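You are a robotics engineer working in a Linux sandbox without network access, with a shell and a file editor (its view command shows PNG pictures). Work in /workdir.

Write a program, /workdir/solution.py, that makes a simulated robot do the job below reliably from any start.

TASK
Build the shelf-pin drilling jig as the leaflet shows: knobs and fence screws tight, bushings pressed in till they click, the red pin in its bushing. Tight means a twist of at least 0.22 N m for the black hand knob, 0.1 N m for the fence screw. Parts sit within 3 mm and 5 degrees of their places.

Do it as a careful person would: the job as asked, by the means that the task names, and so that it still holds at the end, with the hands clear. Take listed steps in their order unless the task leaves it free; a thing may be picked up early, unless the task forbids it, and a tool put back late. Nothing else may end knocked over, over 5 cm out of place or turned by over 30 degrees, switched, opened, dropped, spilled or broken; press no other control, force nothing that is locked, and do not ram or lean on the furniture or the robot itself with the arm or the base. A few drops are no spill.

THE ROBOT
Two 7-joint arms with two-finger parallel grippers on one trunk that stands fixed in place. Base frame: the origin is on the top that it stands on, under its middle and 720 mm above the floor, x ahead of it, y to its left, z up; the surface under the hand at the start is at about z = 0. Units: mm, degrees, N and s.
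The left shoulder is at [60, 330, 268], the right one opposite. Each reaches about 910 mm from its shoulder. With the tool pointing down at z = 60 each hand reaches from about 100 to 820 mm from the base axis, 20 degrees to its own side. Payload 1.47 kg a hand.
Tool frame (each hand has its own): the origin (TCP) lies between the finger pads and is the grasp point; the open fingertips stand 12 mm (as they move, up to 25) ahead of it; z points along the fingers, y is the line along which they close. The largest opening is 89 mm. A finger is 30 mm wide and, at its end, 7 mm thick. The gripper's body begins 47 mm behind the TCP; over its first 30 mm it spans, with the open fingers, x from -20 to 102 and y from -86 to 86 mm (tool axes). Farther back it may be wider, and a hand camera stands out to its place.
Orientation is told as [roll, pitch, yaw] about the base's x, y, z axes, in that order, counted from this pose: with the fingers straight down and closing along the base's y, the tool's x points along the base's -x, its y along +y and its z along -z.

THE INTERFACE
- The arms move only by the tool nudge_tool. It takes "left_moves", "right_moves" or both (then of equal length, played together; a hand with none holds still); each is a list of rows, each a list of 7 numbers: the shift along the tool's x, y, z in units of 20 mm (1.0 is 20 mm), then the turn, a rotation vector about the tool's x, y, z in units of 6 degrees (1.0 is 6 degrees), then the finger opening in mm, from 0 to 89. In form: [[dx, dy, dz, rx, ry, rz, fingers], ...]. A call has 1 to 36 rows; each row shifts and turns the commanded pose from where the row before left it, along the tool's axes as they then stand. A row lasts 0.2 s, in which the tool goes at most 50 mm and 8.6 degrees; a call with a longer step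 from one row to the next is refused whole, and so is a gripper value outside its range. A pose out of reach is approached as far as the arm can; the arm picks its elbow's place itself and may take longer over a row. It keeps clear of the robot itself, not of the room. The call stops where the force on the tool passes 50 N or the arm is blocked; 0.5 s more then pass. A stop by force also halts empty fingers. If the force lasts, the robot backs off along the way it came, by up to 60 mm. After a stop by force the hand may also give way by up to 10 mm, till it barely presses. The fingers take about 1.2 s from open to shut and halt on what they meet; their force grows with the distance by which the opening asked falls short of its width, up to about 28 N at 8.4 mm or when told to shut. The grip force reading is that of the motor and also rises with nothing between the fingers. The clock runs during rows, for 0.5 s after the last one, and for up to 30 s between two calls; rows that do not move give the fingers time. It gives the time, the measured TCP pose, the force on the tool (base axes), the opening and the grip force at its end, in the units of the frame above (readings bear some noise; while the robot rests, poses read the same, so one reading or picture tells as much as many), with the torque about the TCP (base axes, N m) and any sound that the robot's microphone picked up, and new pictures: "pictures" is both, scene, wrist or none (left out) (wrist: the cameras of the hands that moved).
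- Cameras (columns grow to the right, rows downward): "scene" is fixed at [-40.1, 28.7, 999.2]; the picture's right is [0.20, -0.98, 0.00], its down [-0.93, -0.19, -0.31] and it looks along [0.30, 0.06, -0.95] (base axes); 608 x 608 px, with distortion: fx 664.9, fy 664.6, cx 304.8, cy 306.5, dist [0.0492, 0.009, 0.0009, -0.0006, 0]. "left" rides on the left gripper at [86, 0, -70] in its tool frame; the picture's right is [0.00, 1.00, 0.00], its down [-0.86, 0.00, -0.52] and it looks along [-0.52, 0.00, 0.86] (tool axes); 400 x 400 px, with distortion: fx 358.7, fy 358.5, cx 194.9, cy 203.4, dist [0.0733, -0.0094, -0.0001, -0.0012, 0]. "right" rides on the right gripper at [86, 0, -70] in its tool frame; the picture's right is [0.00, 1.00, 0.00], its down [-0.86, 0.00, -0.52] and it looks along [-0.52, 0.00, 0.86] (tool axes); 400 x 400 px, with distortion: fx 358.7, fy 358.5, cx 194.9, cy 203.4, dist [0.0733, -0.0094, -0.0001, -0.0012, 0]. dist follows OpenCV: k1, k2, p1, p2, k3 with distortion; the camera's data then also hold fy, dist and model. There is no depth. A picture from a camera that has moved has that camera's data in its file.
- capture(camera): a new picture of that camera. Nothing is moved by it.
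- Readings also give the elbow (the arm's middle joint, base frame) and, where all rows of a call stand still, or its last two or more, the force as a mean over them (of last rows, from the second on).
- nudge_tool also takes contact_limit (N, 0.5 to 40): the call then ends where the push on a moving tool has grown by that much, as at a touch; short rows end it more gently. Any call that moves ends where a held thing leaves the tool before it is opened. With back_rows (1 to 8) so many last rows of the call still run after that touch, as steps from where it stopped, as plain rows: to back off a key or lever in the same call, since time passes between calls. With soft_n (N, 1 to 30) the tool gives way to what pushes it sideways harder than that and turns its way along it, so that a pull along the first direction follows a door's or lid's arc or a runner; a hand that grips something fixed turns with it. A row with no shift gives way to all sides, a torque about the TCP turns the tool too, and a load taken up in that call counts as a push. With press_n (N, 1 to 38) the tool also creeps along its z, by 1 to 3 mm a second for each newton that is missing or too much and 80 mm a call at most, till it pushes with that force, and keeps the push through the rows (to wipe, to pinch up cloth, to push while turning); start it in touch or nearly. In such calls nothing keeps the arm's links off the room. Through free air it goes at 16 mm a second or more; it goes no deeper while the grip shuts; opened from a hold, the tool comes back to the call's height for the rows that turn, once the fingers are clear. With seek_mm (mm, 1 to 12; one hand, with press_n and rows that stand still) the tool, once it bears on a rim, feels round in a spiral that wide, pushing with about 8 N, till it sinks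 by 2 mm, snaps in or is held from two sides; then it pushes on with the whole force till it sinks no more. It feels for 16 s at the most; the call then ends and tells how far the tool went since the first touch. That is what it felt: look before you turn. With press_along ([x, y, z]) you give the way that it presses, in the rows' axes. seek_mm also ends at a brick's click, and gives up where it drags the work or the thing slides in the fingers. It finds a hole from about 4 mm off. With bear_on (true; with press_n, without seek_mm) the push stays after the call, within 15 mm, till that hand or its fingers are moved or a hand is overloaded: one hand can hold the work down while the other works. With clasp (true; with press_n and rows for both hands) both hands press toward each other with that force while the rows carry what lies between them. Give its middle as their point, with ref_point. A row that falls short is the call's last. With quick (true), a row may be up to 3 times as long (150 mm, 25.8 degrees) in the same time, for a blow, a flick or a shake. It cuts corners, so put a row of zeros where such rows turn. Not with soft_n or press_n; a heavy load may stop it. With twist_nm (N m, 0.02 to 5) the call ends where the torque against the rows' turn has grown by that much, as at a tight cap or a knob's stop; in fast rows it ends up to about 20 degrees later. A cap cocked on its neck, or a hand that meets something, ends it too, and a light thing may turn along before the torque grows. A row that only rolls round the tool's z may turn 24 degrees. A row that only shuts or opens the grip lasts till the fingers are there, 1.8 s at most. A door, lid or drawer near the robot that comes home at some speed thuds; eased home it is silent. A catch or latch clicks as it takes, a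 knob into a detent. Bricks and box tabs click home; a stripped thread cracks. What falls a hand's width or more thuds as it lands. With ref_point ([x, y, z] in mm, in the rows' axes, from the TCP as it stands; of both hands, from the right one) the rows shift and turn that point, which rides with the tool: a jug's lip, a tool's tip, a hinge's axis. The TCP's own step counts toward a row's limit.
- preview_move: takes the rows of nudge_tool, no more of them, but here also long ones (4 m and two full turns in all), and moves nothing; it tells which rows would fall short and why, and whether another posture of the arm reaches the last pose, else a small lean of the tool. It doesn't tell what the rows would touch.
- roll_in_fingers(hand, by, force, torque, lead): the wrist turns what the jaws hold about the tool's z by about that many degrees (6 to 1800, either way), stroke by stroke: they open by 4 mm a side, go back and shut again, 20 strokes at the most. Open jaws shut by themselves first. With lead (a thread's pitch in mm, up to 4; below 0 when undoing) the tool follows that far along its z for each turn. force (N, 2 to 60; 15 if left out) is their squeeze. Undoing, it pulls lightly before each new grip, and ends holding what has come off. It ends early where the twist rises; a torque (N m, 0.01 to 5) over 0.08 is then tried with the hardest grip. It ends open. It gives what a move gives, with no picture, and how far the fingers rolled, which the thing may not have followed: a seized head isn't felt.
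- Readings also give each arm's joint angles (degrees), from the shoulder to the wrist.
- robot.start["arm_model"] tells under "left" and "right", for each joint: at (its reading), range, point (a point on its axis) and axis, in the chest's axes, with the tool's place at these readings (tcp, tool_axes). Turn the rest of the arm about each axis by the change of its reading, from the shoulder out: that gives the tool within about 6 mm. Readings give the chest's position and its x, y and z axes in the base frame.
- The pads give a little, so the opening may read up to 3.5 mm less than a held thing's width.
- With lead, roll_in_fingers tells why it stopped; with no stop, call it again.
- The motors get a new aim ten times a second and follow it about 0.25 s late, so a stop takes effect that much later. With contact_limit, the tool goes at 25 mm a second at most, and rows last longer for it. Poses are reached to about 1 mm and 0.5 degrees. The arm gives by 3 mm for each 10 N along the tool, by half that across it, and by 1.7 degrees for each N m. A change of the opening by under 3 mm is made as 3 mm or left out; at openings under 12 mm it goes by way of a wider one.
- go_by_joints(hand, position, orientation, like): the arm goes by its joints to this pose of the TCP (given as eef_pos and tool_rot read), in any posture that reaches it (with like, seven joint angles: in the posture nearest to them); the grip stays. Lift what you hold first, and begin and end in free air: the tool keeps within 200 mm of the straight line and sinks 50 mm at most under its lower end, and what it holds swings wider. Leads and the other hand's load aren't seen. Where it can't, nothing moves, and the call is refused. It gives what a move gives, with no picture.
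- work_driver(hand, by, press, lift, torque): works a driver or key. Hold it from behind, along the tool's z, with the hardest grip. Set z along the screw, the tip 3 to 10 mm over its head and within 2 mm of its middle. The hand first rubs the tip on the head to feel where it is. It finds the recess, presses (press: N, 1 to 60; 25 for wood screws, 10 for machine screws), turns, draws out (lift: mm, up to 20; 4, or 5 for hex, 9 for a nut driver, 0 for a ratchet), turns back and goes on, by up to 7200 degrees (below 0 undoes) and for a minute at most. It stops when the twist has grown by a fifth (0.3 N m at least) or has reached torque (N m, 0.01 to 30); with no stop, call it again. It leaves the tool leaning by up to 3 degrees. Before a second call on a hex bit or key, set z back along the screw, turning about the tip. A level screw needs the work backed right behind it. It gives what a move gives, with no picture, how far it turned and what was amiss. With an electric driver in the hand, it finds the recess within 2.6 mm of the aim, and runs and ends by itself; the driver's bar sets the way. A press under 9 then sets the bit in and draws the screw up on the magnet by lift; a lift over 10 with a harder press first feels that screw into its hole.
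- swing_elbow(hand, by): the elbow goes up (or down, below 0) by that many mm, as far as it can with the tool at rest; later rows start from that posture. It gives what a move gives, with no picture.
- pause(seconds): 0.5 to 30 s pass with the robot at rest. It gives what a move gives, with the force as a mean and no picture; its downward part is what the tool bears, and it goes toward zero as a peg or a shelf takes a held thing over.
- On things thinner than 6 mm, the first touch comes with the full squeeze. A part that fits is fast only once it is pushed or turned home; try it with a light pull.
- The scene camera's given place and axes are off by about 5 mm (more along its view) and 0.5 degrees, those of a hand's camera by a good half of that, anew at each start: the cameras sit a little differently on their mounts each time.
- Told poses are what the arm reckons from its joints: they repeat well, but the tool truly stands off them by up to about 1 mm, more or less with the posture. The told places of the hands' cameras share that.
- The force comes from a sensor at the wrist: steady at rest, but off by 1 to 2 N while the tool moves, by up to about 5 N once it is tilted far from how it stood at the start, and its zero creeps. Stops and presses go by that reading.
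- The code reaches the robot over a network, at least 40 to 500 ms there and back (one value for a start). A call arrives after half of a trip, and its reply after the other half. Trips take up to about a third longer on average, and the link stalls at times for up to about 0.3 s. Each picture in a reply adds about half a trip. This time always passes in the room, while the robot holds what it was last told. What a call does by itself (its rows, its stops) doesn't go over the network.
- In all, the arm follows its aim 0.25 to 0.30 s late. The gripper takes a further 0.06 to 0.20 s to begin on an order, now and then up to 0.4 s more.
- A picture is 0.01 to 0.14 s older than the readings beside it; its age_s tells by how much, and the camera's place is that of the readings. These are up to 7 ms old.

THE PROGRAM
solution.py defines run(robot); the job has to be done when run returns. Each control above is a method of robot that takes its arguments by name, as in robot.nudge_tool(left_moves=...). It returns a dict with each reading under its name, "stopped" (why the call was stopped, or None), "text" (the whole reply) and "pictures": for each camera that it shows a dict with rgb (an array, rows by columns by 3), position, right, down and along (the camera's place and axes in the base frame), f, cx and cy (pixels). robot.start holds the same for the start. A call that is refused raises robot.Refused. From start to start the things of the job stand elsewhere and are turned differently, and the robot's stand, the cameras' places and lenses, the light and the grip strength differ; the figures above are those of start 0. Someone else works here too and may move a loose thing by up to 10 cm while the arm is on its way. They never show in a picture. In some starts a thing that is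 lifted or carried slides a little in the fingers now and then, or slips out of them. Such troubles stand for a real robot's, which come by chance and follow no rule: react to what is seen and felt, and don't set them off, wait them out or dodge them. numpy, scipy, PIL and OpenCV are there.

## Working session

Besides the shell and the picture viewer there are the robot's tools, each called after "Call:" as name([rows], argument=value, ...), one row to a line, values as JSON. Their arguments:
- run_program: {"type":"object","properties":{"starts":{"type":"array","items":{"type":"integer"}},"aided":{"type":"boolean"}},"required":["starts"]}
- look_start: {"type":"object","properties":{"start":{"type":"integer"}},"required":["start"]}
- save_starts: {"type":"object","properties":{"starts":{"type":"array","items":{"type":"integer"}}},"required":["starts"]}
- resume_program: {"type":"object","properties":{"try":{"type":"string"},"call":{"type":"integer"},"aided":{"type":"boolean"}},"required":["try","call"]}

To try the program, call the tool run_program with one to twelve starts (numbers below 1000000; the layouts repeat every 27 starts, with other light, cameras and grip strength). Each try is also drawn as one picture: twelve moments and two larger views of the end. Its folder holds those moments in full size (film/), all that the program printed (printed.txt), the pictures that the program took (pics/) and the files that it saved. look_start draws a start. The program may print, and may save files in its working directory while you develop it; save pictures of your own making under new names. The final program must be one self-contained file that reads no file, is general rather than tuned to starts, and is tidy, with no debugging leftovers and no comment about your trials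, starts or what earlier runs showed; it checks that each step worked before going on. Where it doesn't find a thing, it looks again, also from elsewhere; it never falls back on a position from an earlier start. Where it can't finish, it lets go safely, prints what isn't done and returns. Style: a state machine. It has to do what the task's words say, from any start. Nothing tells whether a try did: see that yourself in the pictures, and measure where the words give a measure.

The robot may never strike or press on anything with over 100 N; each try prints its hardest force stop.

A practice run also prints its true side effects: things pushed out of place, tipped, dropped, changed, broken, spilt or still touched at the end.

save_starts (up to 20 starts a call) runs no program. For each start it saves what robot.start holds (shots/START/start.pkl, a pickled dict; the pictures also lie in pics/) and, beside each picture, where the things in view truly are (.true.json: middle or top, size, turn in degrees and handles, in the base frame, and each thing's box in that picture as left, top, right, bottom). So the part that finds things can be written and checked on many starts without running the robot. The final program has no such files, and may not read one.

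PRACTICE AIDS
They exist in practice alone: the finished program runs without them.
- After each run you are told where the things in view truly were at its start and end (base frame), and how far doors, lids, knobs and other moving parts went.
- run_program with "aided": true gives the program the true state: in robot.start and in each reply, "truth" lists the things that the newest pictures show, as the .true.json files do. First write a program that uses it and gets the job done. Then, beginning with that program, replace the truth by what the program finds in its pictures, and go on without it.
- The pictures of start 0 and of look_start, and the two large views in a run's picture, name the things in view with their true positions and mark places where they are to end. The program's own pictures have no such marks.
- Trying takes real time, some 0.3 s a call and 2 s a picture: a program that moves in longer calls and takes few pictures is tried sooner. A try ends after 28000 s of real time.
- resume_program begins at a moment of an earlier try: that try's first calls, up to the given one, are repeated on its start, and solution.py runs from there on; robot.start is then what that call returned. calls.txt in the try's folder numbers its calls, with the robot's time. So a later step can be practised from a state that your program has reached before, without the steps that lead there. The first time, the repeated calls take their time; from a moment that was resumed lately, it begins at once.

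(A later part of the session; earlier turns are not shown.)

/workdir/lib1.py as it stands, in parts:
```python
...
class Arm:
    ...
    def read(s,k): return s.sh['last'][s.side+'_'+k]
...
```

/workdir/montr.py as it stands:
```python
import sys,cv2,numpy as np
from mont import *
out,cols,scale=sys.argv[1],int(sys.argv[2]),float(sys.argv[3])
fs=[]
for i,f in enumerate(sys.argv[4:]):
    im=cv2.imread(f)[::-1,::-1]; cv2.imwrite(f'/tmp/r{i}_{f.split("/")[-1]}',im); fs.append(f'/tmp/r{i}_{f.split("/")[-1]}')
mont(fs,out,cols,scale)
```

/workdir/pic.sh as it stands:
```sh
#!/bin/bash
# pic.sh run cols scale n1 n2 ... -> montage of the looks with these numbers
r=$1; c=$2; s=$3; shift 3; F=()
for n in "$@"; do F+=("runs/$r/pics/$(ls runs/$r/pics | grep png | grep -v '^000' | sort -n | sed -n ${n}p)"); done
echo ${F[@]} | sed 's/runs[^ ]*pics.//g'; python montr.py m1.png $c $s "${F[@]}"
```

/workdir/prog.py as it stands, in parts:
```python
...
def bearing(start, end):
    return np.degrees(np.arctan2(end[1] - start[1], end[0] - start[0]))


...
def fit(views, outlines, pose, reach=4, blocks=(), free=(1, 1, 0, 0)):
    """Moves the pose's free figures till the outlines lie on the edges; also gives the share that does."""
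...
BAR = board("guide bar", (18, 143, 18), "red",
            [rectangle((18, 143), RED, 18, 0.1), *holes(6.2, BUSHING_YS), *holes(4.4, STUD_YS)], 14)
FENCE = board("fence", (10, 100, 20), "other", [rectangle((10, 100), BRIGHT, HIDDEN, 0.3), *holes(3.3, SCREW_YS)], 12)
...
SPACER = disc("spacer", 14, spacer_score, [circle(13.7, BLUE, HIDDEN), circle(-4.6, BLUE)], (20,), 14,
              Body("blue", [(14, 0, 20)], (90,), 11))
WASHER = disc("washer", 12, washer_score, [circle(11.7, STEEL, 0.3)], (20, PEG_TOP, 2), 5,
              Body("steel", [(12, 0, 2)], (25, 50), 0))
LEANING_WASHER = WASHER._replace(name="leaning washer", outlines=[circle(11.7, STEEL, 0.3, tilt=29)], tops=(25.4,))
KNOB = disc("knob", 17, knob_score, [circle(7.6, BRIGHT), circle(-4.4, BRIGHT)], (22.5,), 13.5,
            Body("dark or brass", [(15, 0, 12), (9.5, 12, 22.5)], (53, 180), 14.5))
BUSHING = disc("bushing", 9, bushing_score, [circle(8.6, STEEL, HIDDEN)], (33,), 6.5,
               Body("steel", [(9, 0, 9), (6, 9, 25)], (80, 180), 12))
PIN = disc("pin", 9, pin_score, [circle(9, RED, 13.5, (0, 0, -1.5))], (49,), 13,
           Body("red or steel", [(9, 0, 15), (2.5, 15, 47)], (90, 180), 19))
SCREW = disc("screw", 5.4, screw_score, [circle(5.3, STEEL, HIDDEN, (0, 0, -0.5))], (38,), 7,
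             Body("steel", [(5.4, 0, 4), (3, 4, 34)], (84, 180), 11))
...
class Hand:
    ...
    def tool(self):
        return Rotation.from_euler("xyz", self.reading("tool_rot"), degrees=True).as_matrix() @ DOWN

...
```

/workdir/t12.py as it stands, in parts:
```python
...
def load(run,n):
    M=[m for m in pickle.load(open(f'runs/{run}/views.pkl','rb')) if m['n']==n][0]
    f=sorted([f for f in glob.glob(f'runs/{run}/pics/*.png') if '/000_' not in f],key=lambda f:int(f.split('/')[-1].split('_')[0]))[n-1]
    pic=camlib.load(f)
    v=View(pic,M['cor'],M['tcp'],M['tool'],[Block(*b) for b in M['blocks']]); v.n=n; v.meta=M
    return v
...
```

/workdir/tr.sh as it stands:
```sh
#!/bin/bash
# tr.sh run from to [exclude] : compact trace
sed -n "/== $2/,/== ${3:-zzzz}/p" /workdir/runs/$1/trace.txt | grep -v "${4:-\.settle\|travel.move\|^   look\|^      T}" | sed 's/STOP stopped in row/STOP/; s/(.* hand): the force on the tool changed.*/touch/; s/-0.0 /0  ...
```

```bash
cd /workdir && sed -n 185,232p runs/036_start135/trace.txt | cut -c1-170 | grep -v "   look"; grep -n "look" runs/036_start135/trace.txt | sed -n 37,42p
```

```text
== fit spacer 2 call 116 t 265.3
#117 273 l travel.move [447.7 197.9 158.5] [0.2 0.3 30.1] F[0.0 -0.7 -0.1] Tz0.00 w 39.5 J[22 -3 -0]  
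#119 274 l travel.move [447.8 197.0 94.2] [0.0 0.2 30.1] F[0.1 -0.7 -0.1] Tz0.00 w 39.5 J[22 -3 0]  
   find spacer [37, 38] [447.6 196.8 0.0 20.0] 0.74*1.00
#121 276 l settle.move [447.6 196.0 54.6] [0.0 0.2 30.1] F[0.1 -0.5 0.1] Tz0.00 w 39.5 J[22 -3 1]  
#122 277 l pinch.settle [448.0 196.4 54.5] [-0.1 -0.4 30.1] F[0.2 -0.6 0.0] Tz0.00 w 39.5 J[22 -3 0]  
#123 278 l pinch.settle [447.7 196.3 54.4] [0.0 0.1 30.1] F[0.3 -0.6 0.0] Tz0.00 w 39.5 J[22 -3 1]  
#124 281 l pinch.slide [448.2 196.3 31.0] [0.0 0.2 30.1] F[0.2 -0.6 0.1] Tz0.00 w 39.5 J[22 -2 1]  
#125 282 l pinch.grip [448.3 196.3 31.1] [0.0 0.2 30.1] F[0.3 -0.5 0.3] Tz0.01 w 27.7 J[22 -2 1]  
#126 284 l lift.slide [447.4 196.7 56.4] [0.0 0.1 30.1] F[0.4 -0.7 -0.7] Tz0.00 w 27.7 J[21 -2 1]  
#127 292 l travel.move [246.0 185.5 160.4] [0.1 0.1 -89.7] F[0.2 -0.7 -0.2] Tz0.00 w 27.2 J[-1 37 33]  
      T jig spacer [246.0, 186.0, 136.0] 104.0 180
   fit sight_jig [39] [270.56 60.59 0.27 18.00] d [1.22 0.08 -0.11] 1.00
   fit sight_jig [39] [270.56 60.59 0.27 18.00] d [0.00 0.00 0.00] 1.00
   fit spacer/carry_to [39] [246.25 190.26 240.21 149.30] d [0.41 3.57 0.00] 0.78
#129 294 l settle.move [246.9 181.3 114.9] [0.1 0.1 -89.7] F[0.4 -0.7 -0.3] Tz0.01 w 27.2 J[-0 44 38]  
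#130 294 l insert.settle [247.4 180.6 115.0] [0.1 0.1 -89.7] F[0.4 -0.7 -0.3] Tz0.00 w 27.2 J[-0 44 38]  
#131 297 l insert.slide [248.0 180.6 108.3] [0.1 0.1 -89.7] F[0.5 -0.7 0.3] Tz-0.01 w 27.2 J[-0 45 39]  STOP stopped in row 11 (left hand): the force on the tool changed 
#132 298 l insert.slide [248.0 181.0 111.3] [0.1 0.1 -89.7] F[0.5 -0.6 -0.3] Tz0.00 w 27.2 J[-0 44 39]  
#133 299 l settle.move [248.0 181.0 111.2] [0.1 0.1 -89.7] F[0.4 -0.7 -0.3] Tz-0.01 w 27.2 J[-0 44 39]  
#134 300 l insert.settle [249.1 181.4 112.2] [-0.4 -0.1 -89.7] F[0.3 -0.7 -0.4] Tz0.00 w 27.2 J[-1 44 38]  
#135 301 l insert.settle [249.0 181.2 110.6] [0.1 0.1 -89.7] F[0.4 -0.6 -0.3] Tz0.00 w 27.2 J[-0 44 39]  
#136 302 l insert.settle [248.6 182.4 111.7] [0.1 0.1 -89.7] F[0.5 -0.6 -0.4] Tz-0.01 w 27.2 J[-0 44 38]  
#137 302 l insert.settle [249.0 181.3 111.6] [0.1 0.1 -89.7] F[0.5 -0.6 -0.3] Tz0.00 w 27.2 J[-0 44 38]  
#138 304 l insert.slide [248.9 181.3 108.5] [0.1 0.1 -89.7] F[0.2 -0.4 0.5] Tz-0.01 w 27.2 J[-0 45 39]  STOP stopped in row 6 (left hand): the force on the tool changed b
#139 305 l insert.slide [248.6 181.9 111.6] [0.2 -0.4 -89.7] F[0.4 -0.8 -0.3] Tz0.00 w 27.2 J[-0 44 39]  
#140 306 l settle.move [247.6 182.2 111.5] [-0.4 -0.1 -89.7] F[0.5 -0.7 -0.4] Tz-0.01 w 27.2 J[-0 44 38]  
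#141 307 l insert.settle [247.3 182.1 111.2] [0.0 0.1 -89.7] F[0.5 -0.8 -0.4] Tz-0.01 w 27.2 J[-0 44 38]  
#142 309 l insert.slide [247.9 181.7 108.6] [0.0 0.1 -89.7] F[0.3 -0.6 0.3] Tz-0.01 w 27.2 J[-0 45 39]  STOP stopped in row 7 (left hand): the force on the tool changed b
#143 310 l insert.slide [247.9 181.8 111.2] [0.0 0.1 -89.7] F[0.4 -0.6 -0.4] Tz-0.01 w 27.2 J[-0 44 38]  
#144 311 l settle.move [246.7 181.3 111.8] [0.0 0.1 -89.7] F[0.4 -0.7 -0.5] Tz0.00 w 27.2 J[0 44 38]  
#145 313 l insert.slide [246.4 181.2 108.5] [0.0 0.1 -89.7] F[0.5 -0.7 0.1] Tz0.00 w 27.2 J[0 44 39]  STOP stopped in row 6 (left hand): the force on the tool changed by 
#146 314 l insert.slide [246.0 181.7 111.4] [0.0 0.1 -89.7] F[0.4 -0.7 -0.4] Tz-0.01 w 27.2 J[0 44 39]  
#147 315 l settle.move [246.7 180.3 111.2] [0.2 -0.4 -89.7] F[0.4 -0.7 -0.4] Tz0.01 w 27.2 J[0 44 39]  
#148 317 l insert.slide [247.1 180.0 108.6] [0.2 -0.4 -89.7] F[0.3 -0.7 0.3] Tz0.00 w 27.2 J[0 44 39]  STOP stopped in row 6 (left hand): the force on the tool changed by
#149 318 l insert.slide [246.9 180.2 111.4] [0.2 -0.4 -89.7] F[0.4 -0.7 -0.3] Tz-0.01 w 27.2 J[0 44 39]  
#150 319 l settle.move [247.0 180.0 111.3] [0.0 0.1 -89.7] F[0.4 -0.5 -0.4] Tz-0.01 w 27.2 J[0 44 39]  
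#151 320 l insert.settle [248.4 179.4 112.5] [0.0 0.1 -89.7] F[0.4 -0.6 -0.4] Tz-0.01 w 27.2 J[-0 44 38]  
#152 320 l insert.settle [247.7 180.3 111.1] [0.0 0.1 -89.6] F[0.5 -0.7 -0.3] Tz0.00 w 27.2 J[-0 44 38]  
#153 321 l insert.settle [247.1 179.0 111.0] [0.0 0.1 -89.7] F[0.4 -0.6 -0.3] Tz0.00 w 27.2 J[-0 44 39]  
#154 322 l insert.settle [247.8 180.1 112.0] [0.0 0.1 -89.6] F[0.4 -0.7 -0.4] Tz0.00 w 27.2 J[-0 44 38]  
#155 324 l insert.slide [248.0 180.4 108.6] [0.0 0.1 -89.7] F[0.4 -0.8 0.4] Tz0.00 w 27.2 J[-0 45 39]  STOP stopped in row 7 (left hand): the force on the tool changed by
#156 325 l insert.slide [247.7 180.2 111.5] [0.0 0.1 -89.7] F[0.4 -0.7 -0.3] Tz0.01 w 27.2 J[-0 44 38]  
#157 326 l settle.move [249.0 179.6 111.3] [0.0 0.1 -89.7] F[0.3 -0.7 -0.3] Tz0.01 w 27.2 J[-0 44 38]  
#158 327 l insert.settle [248.7 180.6 111.3] [0.0 0.1 -89.6] F[0.3 -0.7 -0.3] Tz0.00 w 27.2 J[-0 44 38]  
187:   look 37
189:   look 38
199:   look 39
266:   look 40
337:   look 41
397:   look 42
```

```bash
cd /workdir && python - <<'EOF'
import glob,re,numpy as np
for f in sorted(glob.glob('runs/0[23]*/trace.txt')):
    L=open(f).read().split('\n')
    for i,l in enumerate(L):
        m=re.match(r'   fit (.*)/carry_to \[(\d+)\] \[(.*)\] d \[(.*)\] (.*)',l)
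        if m:
            d=np.array(m[4].split(),float); p=np.array(m[3].split(),float)
            if np.hypot(*d[:2])>1.3 or float(m[5])<0.5:
                T=[x.strip()[2:] for x in L[max(0,i-8):i] if x.startswith('      T') and float(x.split(',')[2].split(']')[0])>100]
                w=[re.search(r' w ([\d.]+)',x)[1] for x in L[max(0,i-14):i] if x.startswith('#')][-4:]
                print(f[5:-10],m[1],m[2],'exp',np.round(p[:2]-d[:2],1),p[3],'d',d,m[5],T[-1:],w)
EOF
```

```text
030_start31 pin 20 exp [197.6  91.7] 146.3 d [ 1.94 -0.49  0.  ] 0.44 ['index pin [197.0, 91.0, 123.0] -89.0 1'] ['28.9', '18.0', '18.0', '18.0']
030_start31 screw 30 exp [244.   85.4] 141.5 d [0. 0. 0.] 0.00 ['fence screw [243.0, 84.0, 124.0] -89.0 2'] ['21.8', '10.9', '10.9', '10.9']
030_start31 screw 34 exp [247.  -57.7] 140.4 d [0. 0. 0.] 0.00 ['fence screw [246.0, -59.0, 124.0] -89.0 0'] ['22.8', '10.9', '10.9', '10.9']
031_start56 bushing 82 exp [254.5 139. ] 141.2 d [-1.   -0.98  0.  ] 0.75 ['drill bushing [254.0, 139.0, 129.0] -93.0 1'] ['28.8', '18.0', '18.0', '18.0']
031_start56 pin 85 exp [254.  139.2] 147.7 d [-0.29 -0.61  0.  ] 0.36 ['index pin [254.0, 140.0, 124.0] -93.0 0'] ['28.8', '18.0', '18.0', '18.0']
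031_start56 screw 105 exp [300.  127.1] 143.5 d [0. 0. 0.] 0.00 ['fence screw [300.0, 127.0, 126.0] -93.0 0'] ['21.2', '10.8', '10.8', '10.8']
031_start56 screw 106 exp [298.8 126.1] 142.5 d [0. 0. 0.] 0.00 ['fence screw [299.0, 126.0, 126.0] -93.0 1'] ['10.8', '10.8', '10.8', '10.8']
031_start56 screw 107 exp [298.9 125.9] 142.0 d [0. 0. 0.] 0.00 ['fence screw [299.0, 126.0, 125.0] -93.0 1'] ['10.8', '10.8', '10.8', '10.8']
031_start56 screw 108 exp [299.1 126.5] 142.1 d [0. 0. 0.] 0.00 [] ['10.8', '10.8', '10.8', '10.8']
031_start56 screw 109 exp [299.7 126. ] 142.0 d [0. 0. 0.] 0.00 ['fence screw [300.0, 126.0, 125.0] -93.0 1'] ['10.8', '10.8', '10.8', '10.8']
031_start62 pin 98 exp [255.5 146.5] 148.1 d [ 0.18 -0.88  0.  ] 0.42 ['index pin [256.0, 145.0, 125.0] -91.0 1'] ['28.7', '18.0', '18.0', '18.0']
031_start62 screw 107 exp [300.3 139. ] 141.6 d [0. 0. 0.] 0.00 [] ['21.6', '10.9', '10.9', '10.9']
031_start62 screw 119 exp [303.8  -1.5] 141.5 d [0. 0. 0.] 0.00 ['fence screw [304.0, -3.0, 125.0] -88.0 1'] ['10.9', '10.9']
031_start70 pin 73 exp [247.5 139. ] 146.1 d [2.64 0.14 0.  ] 0.28 ['index pin [248.0, 137.0, 123.0] -91.0 1'] ['28.7', '18.0', '18.0', '18.0']
031_start70 screw 94 exp [300.4 127. ] 141.0 d [0. 0. 0.] 0.00 ['fence screw [301.0, 126.0, 124.0] -91.0 1'] ['21.5', '10.7', '10.7', '10.7']
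031_start70 screw 95 exp [300.  125.7] 141.9 d [0. 0. 0.] 0.00 ['fence screw [301.0, 124.0, 125.0] -92.0 1'] ['10.7', '10.7', '10.7', '10.7']
031_start70 screw 96 exp [300.8 125.5] 142.1 d [0. 0. 0.] 0.00 [] ['10.7', '10.7', '10.7', '10.7']
031_start70 screw 97 exp [300.2 126.7] 141.5 d [0. 0. 0.] 0.00 [] ['10.7', '10.7', '10.7', '10.7']
031_start70 screw 98 exp [300.4 127. ] 142.4 d [0. 0. 0.] 0.00 ['fence screw [301.0, 126.0, 125.0] -92.0 1'] ['10.7', '10.7', '10.7', '10.7']
031_start77 spacer 22 exp [249.4 -65.7] 149.3 d [ 0.33 -1.85  0.  ] 0.64 ['jig spacer [250.0, -68.0, 139.0] -88.0 1'] ['38.4', '28.0', '28.0', '28.0']
031_start77 guide bar 35 exp [248.6  63.2] 149.8 d [ 0.37 -1.41 -0.22] 0.85 ['guide bar [249.0, 61.0, 141.0] -90.0 1'] ['46.8', '36.0', '36.0', '36.0']
031_start77 knob 110 exp [247.5 -60.9] 148.3 d [ 0.66 -1.74  0.  ] 0.98 ['black hand knob [248.0, -62.0, 137.0] -86.0 0'] ['44.4', '34.4', '34.4', '34.4']
031_start77 knob 121 exp [248.5 191. ] 148.6 d [ 0.82 -1.48  0.  ] 0.89 [] ['45.2', '33.6', '33.6', '33.6']
031_start77 bushing 129 exp [247.1 -16.7] 141.2 d [ 0.55 -1.42  0.  ] 1.00 ['drill bushing [248.0, -19.0, 129.0] -91.0 0'] ['28.8', '18.0', '18.0', '18.0']
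031_start77 bushing 135 exp [249.4  47. ] 141.1 d [ 0.42 -1.42  0.  ] 0.83 ['drill bushing [250.0, 46.0, 129.0] -91.0 1'] ['28.8', '18.0', '18.0', '18.0']
031_start77 bushing 144 exp [250.7 142.7] 141.6 d [ 0.42 -1.25  0.  ] 0.67 ['drill bushing [251.0, 141.0, 129.0] -92.0 0'] ['28.8', '18.0', '18.0', '18.0']
031_start77 pin 147 exp [249.9 143.6] 146.0 d [ 1.94 -0.38  0.  ] 0.48 ['index pin [249.0, 143.0, 123.0] -90.0 0'] ['28.8', '18.0', '18.0', '18.0']
031_start77 screw 157 exp [297.7 138.3] 142.3 d [0. 0. 0.] 0.00 [] ['21.6', '10.8', '10.8', '10.8']
031_start77 screw 161 exp [290.3  -2.9] 141.6 d [0. 0. 0.] 0.00 ['fence screw [290.0, -4.0, 125.0] -94.0 1'] ['22.8', '10.8', '10.8', '10.8']
033_start81 bushing 78 exp [247.  107.5] 142.6 d [-0.3  -0.12  0.  ] 0.00 ['drill bushing [247.0, 108.0, 130.0] -89.0 1'] ['28.7', '17.8', '17.8', '17.8']
033_start81 pin 84 exp [248.4 138.9] 147.7 d [-0.69 -2.13  0.  ] 0.21 ['index pin [249.0, 139.0, 124.0] -90.0 0'] ['28.7', '17.8', '17.8', '17.8']
033_start81 screw 95 exp [287.2 132.6] 140.7 d [0. 0. 0.] 0.00 [] ['21.7', '10.8', '10.8', '10.8']
033_start81 screw 118 exp [293.1  -7.8] 143.7 d [0. 0. 0.] 0.00 ['fence screw [294.0, -9.0, 127.0] -88.0 1'] ['22.0', '10.8', '10.8', '10.8']
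033_start83 knob 58 exp [247.1 -63.8] 148.6 d [ 0.58 -1.6   0.  ] 0.91 ['black hand knob [247.0, -63.0, 138.0] -89.0 0'] ['45.6', '34.1', '34.1', '34.1']
033_start83 pin 89 exp [260.3 138.5] 145.6 d [ 1.3  -0.47  0.  ] 0.61 ['index pin [260.0, 138.0, 122.0] -94.0 1'] ['28.9', '17.9', '17.9', '17.9']
033_start83 screw 106 exp [300.2 132.2] 142.3 d [0. 0. 0.] 0.00 ['fence screw [300.0, 132.0, 125.0] -94.0 0'] ['21.2', '10.8', '10.8', '10.8']
033_start83 screw 109 exp [288.2  -8.6] 142.9 d [0. 0. 0.] 0.00 [] ['22.0', '10.8', '10.8', '10.8']
033_start87 pin 116 exp [250.9 141.2] 148.0 d [ 0.34 -2.97  0.  ] 0.21 ['index pin [250.0, 141.0, 124.0] -90.0 0'] ['28.8', '18.0', '18.0', '18.0']
033_start87 screw 127 exp [291.4 142. ] 141.4 d [0. 0. 0.] 0.00 [] ['21.6', '10.8', '10.8', '10.8']
033_start87 screw 130 exp [288.6   1.3] 142.0 d [0. 0. 0.] 0.00 ['fence screw [288.0, 1.0, 125.0] -91.0 1'] ['22.0', '10.8', '10.8', '10.8']
033_start88 washer 36 exp [249.  -63.8] 139.4 d [0.5  0.29 0.  ] 0.47 ['fender washer [248.0, -64.0, 139.0] -90.0 1'] ['33.5', '23.9', '23.9', '23.9']
033_start88 pin 100 exp [252.8 143.5] 147.2 d [ 1.68 -3.19  0.  ] 0.37 ['index pin [252.0, 142.0, 124.0] -90.0 1'] ['28.9', '17.9', '17.9', '17.9']
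033_start88 screw 109 exp [301.8 135.2] 141.1 d [0. 0. 0.] 0.00 ['fence screw [301.0, 134.0, 124.0] -90.0 1'] ['21.6', '10.9', '10.9', '10.9']
033_start88 screw 112 exp [302.7  -5.6] 142.1 d [0. 0. 0.] 0.00 [] ['22.1', '10.9', '10.9', '10.9']
033_start91 guide bar 42 exp [248.7  59.5] 149.6 d [0.18 2.93 0.23] 0.41 ['guide bar [248.0, 59.0, 137.0] -90.0 0'] ['47.2', '36.0', '36.0', '36.0']
033_start91 washer 46 exp [247.7 -63.8] 139.5 d [0.75 0.62 0.  ] 0.44 ['fender washer [246.0, -64.0, 139.0] -70.0 1'] ['33.7', '23.8', '23.8', '23.8']
033_start91 bushing 121 exp [248.7  74.3] 141.6 d [-0.14 -0.28  0.  ] 0.00 ['drill bushing [248.0, 73.0, 129.0] -100.0 0'] ['28.7', '18.2', '18.2', '17.5']
036_start135 spacer 39 exp [245.8 186.7] 149.3 d [0.41 3.57 0.  ] 0.78 ['jig spacer [246.0, 186.0, 136.0] 104.0 180'] ['39.5', '27.7', '27.7', '27.2']
```

```bash
cd /workdir && F='\.settle\|travel.move\|^   look\|insert\|   fit\|T drill\|T fender\|T index\|T fence\|T guide\|T jig fence\|T jig base\|T black\|   find [bwpdgfk]\|find screw'; W=160 ./tr.sh 036_start139 "fit spacer 1" "zzz" "$F" | sed -n 7,100p
```

```text
   DROP fit spacer 1
#64 156 l carry_to.slide [309.4 282.2 160.0] y-160.3 w 27.3 J[0 11 8]  
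#65 160 l set_on.carry_to [279.4 173.7 160.5] y-160.2 w 0 J[11 24 18] thud 
!! fit spacer 1 Trouble('the spacer has slipped from the fingers')
      T jig spacer [310.0, 205.0, 10.0] -102.0 0
      T jig spacer [291.0, 259.0, 10.0] 85.0 180
   find spacer [24, 25, 26, 27, 28] [290.0 259.6 0 20.0] 0.96*0.99 [309.1 205.1 0 20.0] 0.86*0.97
   find spacer [24, 25, 26, 27, 28, 29, 30, 31, 32] [290.0 259.6 0 20.0] 0.96*0.99 [309.1 205.1 0 20.0] 0.87*0.97
== fit spacer 1 call 87 t 195.4
   find spacer [33, 34] [291.0 258.7 0 20.0] 0.89*1.00
#93 234 l settle.move [291.0 259.4 53.9] y-179.9 w 38.3 J[18 -1 -1]  
#94 237 l pinch.slide [291.8 259.2 31.2] y-179.9 w 38.3 J[18 -1 -0]  
#95 238 l pinch.grip [291.8 259.2 31.3] y-179.9 w 27.5 J[18 -1 -0]  
#96 240 l lift.slide [291.0 259.4 56.3] y-179.9 w 27.5 J[17 -1 -0]  
!! fit spacer 1 Trouble('the spacer has slipped from the fingers')
#99 250 l park.take_posture [299.9 540.9 320.6] y-90.1 w 0 J[-42 1 0]  
      T jig spacer [222.0, -14.0, 28.0] 122.0 180
   find spacer [36, 37, 38, 39, 40] [309.0 205.1 0 20.0] 0.93*1.00
   find spacer [36, 37, 38, 39, 40, 41, 42, 43, 44] [309.0 205.1 0 20.0] 0.93*1.00
   fallen spacer  [220.9 -10.8 32.0] head 3 tilt 90 q 0.78
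== fit spacer 1 call 120 t 281.4
   fallen spacer [45, 46, 47, 48] [221.0 -14.5 32.0] head 5 tilt 90 q 0.77
#129 337 r settle.move [205.7 -14.7 79.9] y4.7 w 38.9 J[16 51 16]  
#130 341 r pinch.slide [204.8 -14.8 49.9] y4.6 w 38.9 J[12 54 6]  
#131 342 r pinch.grip [204.8 -14.8 50.0] y4.6 w 26.7 J[12 54 6]  
#132 344 r lift.slide [205.0 -14.9 75.4] y4.6 w 26.7 J[16 51 15]  
#135 359 r present.swing [290.7 -17.2 253.7] [-13.3 -90.0 103.2] F[2.1 -0.9 3.8] Tz0.32 w 26.7 J[-25 44 113]  
#136 360 r present.swing [290.7 -17.0 223.8] [-135.7 -90.0 -134.4] F[1.9 -1.1 3.9] Tz0.29 w 26.7 J[-28 47 112]  
#139 370 l hand_over.swing [290.1 0.7 326.9] y-0.3 w 39.1 J[59 -3 -1]  
#140 371 l hand_over.swing [289.7 0.6 284.8] y0.0 w 39.1 J[58 -3 -1]  
#141 374 l get.hand_over [290.2 0.6 267.5] y0.2 w 39.1 J[58 -3 -0]  
#142 376 l hand_over.grip [290.4 2.9 267.1] y0.3 F[-0.1 5.2 1.5] Tz-0.05 w 20.0 J[58 -3 -1]  
#143 377 l hand_over.grip [290.1 0.6 266.9] y0.3 w 38.3 J[58 -3 -0]  
#144 379 l hand_over.swing [289.9 0.9 327.7] y-0.2 w 38.9 J[58 -2 -1]  
!! fit spacer 1 Trouble('the spacer does not go from hand to hand')
#145 382 r stand_up.swing [285.0 -182.6 222.4] [120.6 -89.5 -30.2] F[-3.8 9.1 2.4] Tz0.58 w 26.7 J[-50 23 66]  
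#146 383 r stand_up.swing [286.6 -183.1 222.8] [86.8 -89.6 3.5] F[-17.4 16.1 10.6] Tz0.34 w 26.7 J[-50 23 67]  
#147 387 r stand_up.swing [295.6 -191.3 223.6] [-0.8 0 89.4] w 26.7 J[-44 49 48]  
#148 388 r stand_up.swing [286.6 -183.1 223.1] y89.8 w 26.7 J[-42 50 48]  
== fit spacer 1 call 151 t 403.2
#153 411 r present.swing [78.4 -36.9 88.7] [-0.4 -0.9 -90.2] w 26.4 J[26 65 48]  
#154 412 r present.swing [77.2 -37.8 57.5] [0.2 -0.8 -90.2] w 26.4 J[22 73 50]  
#155 418 r set_down.slide [77.6 -38.1 39.4] [0.2 -0.9 -90.1] w 26.4 J[17 80 52]  
#156 419 r set_down.slide [77.6 -38.1 39.4] [0.2 -0.9 -90.1] w 26.4 J[17 80 52]  
#157 420 r set_down.slide [77.6 -38.1 39.4] [0.2 -0.9 -90.1] w 26.4 J[17 80 52]  
!! fit spacer 1 OutOfReach('the right hand did not get to its place')
#158 424 r free_hands.slide [77.4 -37.4 159.7] [0.2 -0.9 -90.1] w 26.4 J[30 52 40]  
== fit spacer 1 call 159 t 429.6
!! fit spacer 1 Trouble('the spacer has slipped from the fingers')
```

```bash
cd /workdir && F='\.settle\|travel.move\|^   look\|insert\|   fit\|T drill\|T fender\|T index\|T fence\|T guide\|T jig fence\|T jig base\|T black\|   find [bwpdgfk]\|find screw'; W=160 ./tr.sh 036_start146 "fit spacer 2" "zzz" "$F" | sed -n 7,100p; ./pic.sh 036_start139 4 0.6 45 46 47 48
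```

```text
   DROP fit spacer 2
#91 196 l carry_to.slide [363.8 277.1 160.3] y-89.8 w 27.6 J[-3 13 8]  
#92 200 l set_on.carry_to [305.7 231.6 159.9] y-89.8 w 0 J[4 18 14] thud 
!! fit spacer 2 Trouble('the spacer has slipped from the fingers')
      T jig spacer [278.0, 227.0, 14.0] -93.0 90
   find spacer [28, 29, 30, 31, 32] [247.0 -69.1 0 20.0] 0.80*0.49
   find spacer [28, 29, 30, 31, 32, 33, 34, 35, 36] [245.1 -69.1 0 20.0] 0.53*0.45
   fallen spacer  [277.2 224.1 18.8] head -1 tilt 85 q 0.73
== fit spacer 2 call 114 t 235.3
   fallen spacer [37, 38, 39, 40] [277.5 226.7 16.3] head 177 tilt 89 q 0.86
#124 288 l settle.move [278.7 223.1 64.8] y95.7 w 29.6 J[44 -24 -20]  
#127 293 l pinch.slide [278.2 222.0 42.6] y95.6 w 29.6 J[45 -25 -20]  STOP 14 touch
#128 295 l pinch.slide [278.2 222.1 42.5] y95.6 w 29.6 J[45 -25 -20]  STOP 3 touch
!! fit spacer 2 Trouble('the fingers do not get round the spacer')
#129 296 l free_hands.grip [278.2 222.1 42.4] y95.6 w 39.6 J[45 -25 -20]  
#130 299 l free_hands.slide [277.9 221.7 160.4] y95.6 w 39.6 J[44 -18 -15]  
   find spacer [42, 43, 44, 45, 46] [246.6 -67.9 0 20.0] 0.68*0.51
   find spacer [42, 43, 44, 45, 46, 47, 48, 49, 50] [247.2 -68.7 0 20.0] 0.78*0.49
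   fallen spacer  [276.1 223.3 14.0] head 86 tilt 90 q 0.77
== fit spacer 2 call 152 t 335.7
#154 371 r park.take_posture [300.4 -538.8 319.2] y-89.8 w 88.4 J[-38 -2 -1]  
   fallen spacer [51, 52, 53, 54] [277.4 226.5 16.6] head -2 tilt 90 q 0.86
#163 394 l settle.move [278.5 222.3 64.7] y-84.6 w 29.6 J[9 22 18]  
#168 401 l pinch.slide [277.9 223.2 35.8] y-84.6 w 29.6 J[8 24 18]  
#169 403 l pinch.grip [277.8 223.2 35.9] y-84.6 w 20.0 J[8 24 18]  
#170 405 l lift.slide [277.9 222.6 60.7] y-84.7 w 20.0 J[9 23 18]  
#172 413 l present.swing [126.6 7.4 89.9] [0.1 -1.0 90.1] w 20.0 J[67 12 4]  
#173 414 l present.swing [125.8 8.8 59.3] [0.1 -1.0 90.1] w 20.0 J[66 13 3]  
#174 418 l set_down.slide [126.1 9.4 35.6] [0.1 -1.0 90.1] w 20.0 J[66 13 1]  STOP 19 touch
#175 419 l let_go.grip [126.0 9.5 35.6] [0.1 -1.0 90.1] w 29.6 J[66 13 1]  
#176 421 l let_go.slide [126.2 9.0 55.9] [0.1 -0.9 90.1] w 29.6 J[66 13 3]  
#177 422 l let_go.slide [126.5 9.4 160.2] [0.1 -0.9 90.1] w 29.6 J[66 12 6]  
      T jig spacer [126.0, 5.0, 14.0] 90.0 90
#191 445 l park.take_posture [299.3 541.0 320.5] y-90.2 w 88.8 J[-42 0 0]  
   find spacer [55, 56, 57, 58, 59] [246.1 -69.3 0 20.0] 0.94*0.48
   find spacer [55, 56, 57, 58, 59, 60, 61, 62, 63] [245.2 -69.3 0 20.0] 0.66*0.46
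   fallen spacer  [125.8 4.6 14.0] head 0 tilt 90 q 0.88
   fallen spacer [64, 65, 66, 67] [125.4 4.4 14.0] head 0 tilt 90 q 0.92
#207 506 l settle.move [111.9 5.0 73.0] y-1.6 w 39.2 J[44 40 14]  
#208 507 l settle.move [112.1 5.0 73.1] y-1.6 w 39.2 J[44 39 14]  
#209 508 l settle.move [112.1 5.0 73.1] y-1.6 w 39.2 J[44 39 14]  
!! fit spacer 2 OutOfReach('the left hand did not get to its place')
#210 510 l free_hands.grip [112.1 5.0 73.1] y-1.1 w 49.2 J[44 40 14]  
#211 512 l free_hands.slide [112.3 5.2 160.4] y-1.1 w 49.2 J[46 34 18]  
   find spacer [69, 70, 71, 72, 73] [247.0 -68.9 0 20.0] 0.87*0.46
   find spacer [69, 70, 71, 72, 73, 74, 75, 76, 77]
   fallen spacer  [126.1 5.4 14.0] head -0 tilt 90 q 0.86
== fit spacer 2 call 234 t 553.4
   fallen spacer [78, 79, 80, 81] [124.4 4.3 14.0] head 0 tilt 90 q 0.90
#243 608 r settle.move [110.1 5.2 64.3] y-9.9 w 39.2 J[27 57 18]  
#248 616 r pinch.slide [110.2 5.2 64.4] y-9.9 w 39.2 J[27 57 18]  
#249 617 r pinch.slide [110.2 5.2 64.4] y-9.9 w 39.2 J[27 57 18]  
#250 618 r pinch.slide [110.2 5.2 64.4] y-9.9 w 39.2 J[27 57 18]  
!! fit spacer 2 OutOfReach('the right hand did not get to its place')
#251 619 r free_hands.grip [110.5 5.4 63.3] y-9.9 w 49.2 J[27 57 18]  
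#252 622 r free_hands.slide [110.7 5.6 160.2] y-9.9 w 49.2 J[34 46 25]  
   find spacer [83, 84, 85, 86, 87] [247.0 -69.4 0 20.0] 0.86*0.47 [126.0 4.5 0 20.0] 0.42*0.66
   find spacer [83, 84, 85, 86, 87, 88, 89, 90, 91] [247.5 -69.3 0 20.0] 0.97*0.45 [127.0 5.1 0 20.0] 0.44*0.68
   fallen spacer  [125.7 5.0 14.0] head -2 tilt 90 q 0.87
== fit spacer 2 call 274 t 658.7
#276 694 r park.take_posture [300.8 -538.9 320.3] y-89.7 w 88.8 J[-38 -2 -1]  
   fallen spacer [92, 93, 94, 95] [125.6 4.5 14.0] head 1 tilt 90 q 0.91
#285 715 l settle.move [112.9 5.9 73.6] y-0.5 w 39.2 J[57 25 8]  
#286 716 l settle.move [113.0 5.6 73.9] y-0.5 F[0.1 1.1 0.4] w 39.2 J[57 25 8]  
#287 717 l settle.move [113.0 5.6 73.9] y-0.5 F[0.2 1.0 0.4] w 39.2 J[57 25 8]  
!! fit spacer 2 OutOfReach('the left hand did not get to its place')
#288 718 l free_hands.grip [113.0 5.6 73.8] y-0.5 F[0.3 1.0 0.5] Tz0.03 w 49.2 J[57 25 8]  
#289 720 l free_hands.slide [112.8 5.8 161.0] y-0.5 w 49.2 J[58 23 12]  
151_right.png 153_right.png 155_right.png 157_right.png
```

View /workdir/m1.png

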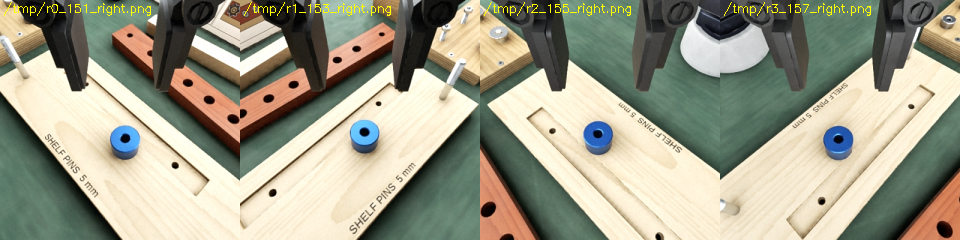

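```bash
cd /workdir && cat > t31.py <<'EOF'
import glob,re,pickle,numpy as np,t12,collections
from prog import *
K={k.name:k for k in (SPACER,WASHER,LEANING_WASHER,KNOB,BUSHING,PIN,SCREW,BAR,FENCE)}
R=collections.defaultdict(list)
for f in sorted(glob.glob('runs/03[1-6]*/trace.txt')):
    run=f[5:-10]; L=open(f).read(); M={m['n']:m for m in pickle.load(open(f'runs/{run}/views.pkl','rb'))}
    for m in re.finditer(r'   fit (.*)/carry_to \[(\d+)\]',L):
        n=int(m[2]); v=t12.load(run,n); name,off,skew=M[n]['load'][:3]; kind=K[name]
        if 'spacer' in name and '135' in run and n>39: continue
        x,y,top=v.tcp+v.tool@off; pose=np.array([x,y,bearing((0,0),-v.tool[:2,0])+skew,top])
        p,q=max((fit([v],kind.outlines,pose-(0,0,0,s),3,free=(1,0,not kind.body,1)) for s in (0,4,8)),key=lambda r:r[1])
        R[name].append('%+.1f/%.1f'%(p[3]-top,q)+('*'+run[-3:] if p[3]-top<-1.8 and q>.5 else ''))
for k,v in R.items(): print(k,' '.join(v))
EOF
python t31.py
```

```text
spacer +0.5/0.8 +0.6/0.8 +0.6/0.8 +0.6/0.8 +0.8/0.7 +0.6/0.9 +1.6/0.7 +0.8/0.8 +0.2/0.8 +0.3/0.9 +0.4/0.7 +1.0/0.7 +0.2/0.8 +0.6/0.9 +0.8/0.9 +1.0/0.9 +0.5/0.8 +0.5/0.9 +0.2/0.8 -0.2/0.9 +0.4/0.8 -3.1/0.9*135 +0.7/0.8
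guide bar +0.4/0.9 +0.3/0.9 -0.2/0.9 +1.4/1.0 -0.1/0.9 +0.5/1.0 -0.2/0.9 +0.1/0.9 -4.0/1.0*t91 +0.0/0.9
washer +0.8/0.8 +0.5/0.8 +0.1/0.9 +0.5/0.8 +0.6/0.8 +0.7/0.8 +0.6/0.7 +0.9/0.5 +0.2/0.8 +0.8/0.7 +0.3/0.8 -0.2/0.8 +0.4/0.9 +0.2/0.8 -0.2/0.6 +0.1/0.7 +0.0/0.4 -0.1/0.7 +0.2/0.8
knob +0.5/1.0 +0.2/1.0 +0.5/1.0 -0.1/1.0 +0.5/1.0 +0.1/1.0 +1.5/1.0 +1.3/1.0 +0.6/1.0 -0.4/1.0 +1.5/1.0 +0.4/1.0 +0.0/1.0 -0.1/1.0 -0.3/1.0 +0.5/1.0 +0.4/1.0 +0.0/1.0
bushing -0.0/1.0 +0.4/1.0 -0.3/0.8 -0.4/0.7 +0.1/0.6 +0.6/0.6 +0.2/1.0 -0.2/1.0 -0.3/1.0 -0.7/0.8 +0.6/0.6 +0.7/0.0 -0.1/1.0 -0.1/1.0 -0.3/1.0 -0.1/0.8 +0.2/0.8 -0.1/0.6 +1.3/1.0 +0.7/0.8 +1.3/0.8 +0.9/0.6 +1.1/0.7 +1.1/0.7 -0.1/1.0 -0.8/1.0 -0.3/1.0 -0.8/0.6 +0.1/0.0 -0.5/0.7 -0.1/1.0 -0.2/0.8 +0.3/1.0 -0.2/1.0 +0.4/1.0 -0.3/1.0 -0.0/1.0 -0.9/1.0 -0.5/1.0 -0.4/0.6 -0.6/0.8 -0.1/0.5 -0.1/1.0 -0.4/1.0 -0.2/0.8 +0.0/0.6 -0.1/0.7 -0.4/0.6 +0.0/1.0 -0.1/1.0 +0.3/1.0 +0.2/0.0 -0.1/0.8
pin -14.9/0.4 +0.9/0.5 -4.1/0.6*t70 +0.5/0.4 -12.8/0.3 +0.5/0.6 -0.1/0.4 +3.1/0.3
fence +3.2/0.9 +2.2/1.0 +0.7/0.7 +5.9/0.9 +2.3/1.0 +2.2/0.9 +7.0/0.7 +3.5/1.0
screw +0.0/0.0 +0.0/0.0 +0.0/0.0 +0.0/0.0 +0.0/0.0 +0.0/0.0 +0.0/0.0 +0.0/0.0 +0.0/0.0 +0.0/0.0 +0.0/0.0 +0.0/0.0 +0.0/0.0 +0.0/0.0 +0.0/0.0 +0.0/0.0 +0.0/0.0 +0.0/0.0 +0.0/0.0 +0.0/0.0 +0.0/0.0 +0.0/0.0
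```

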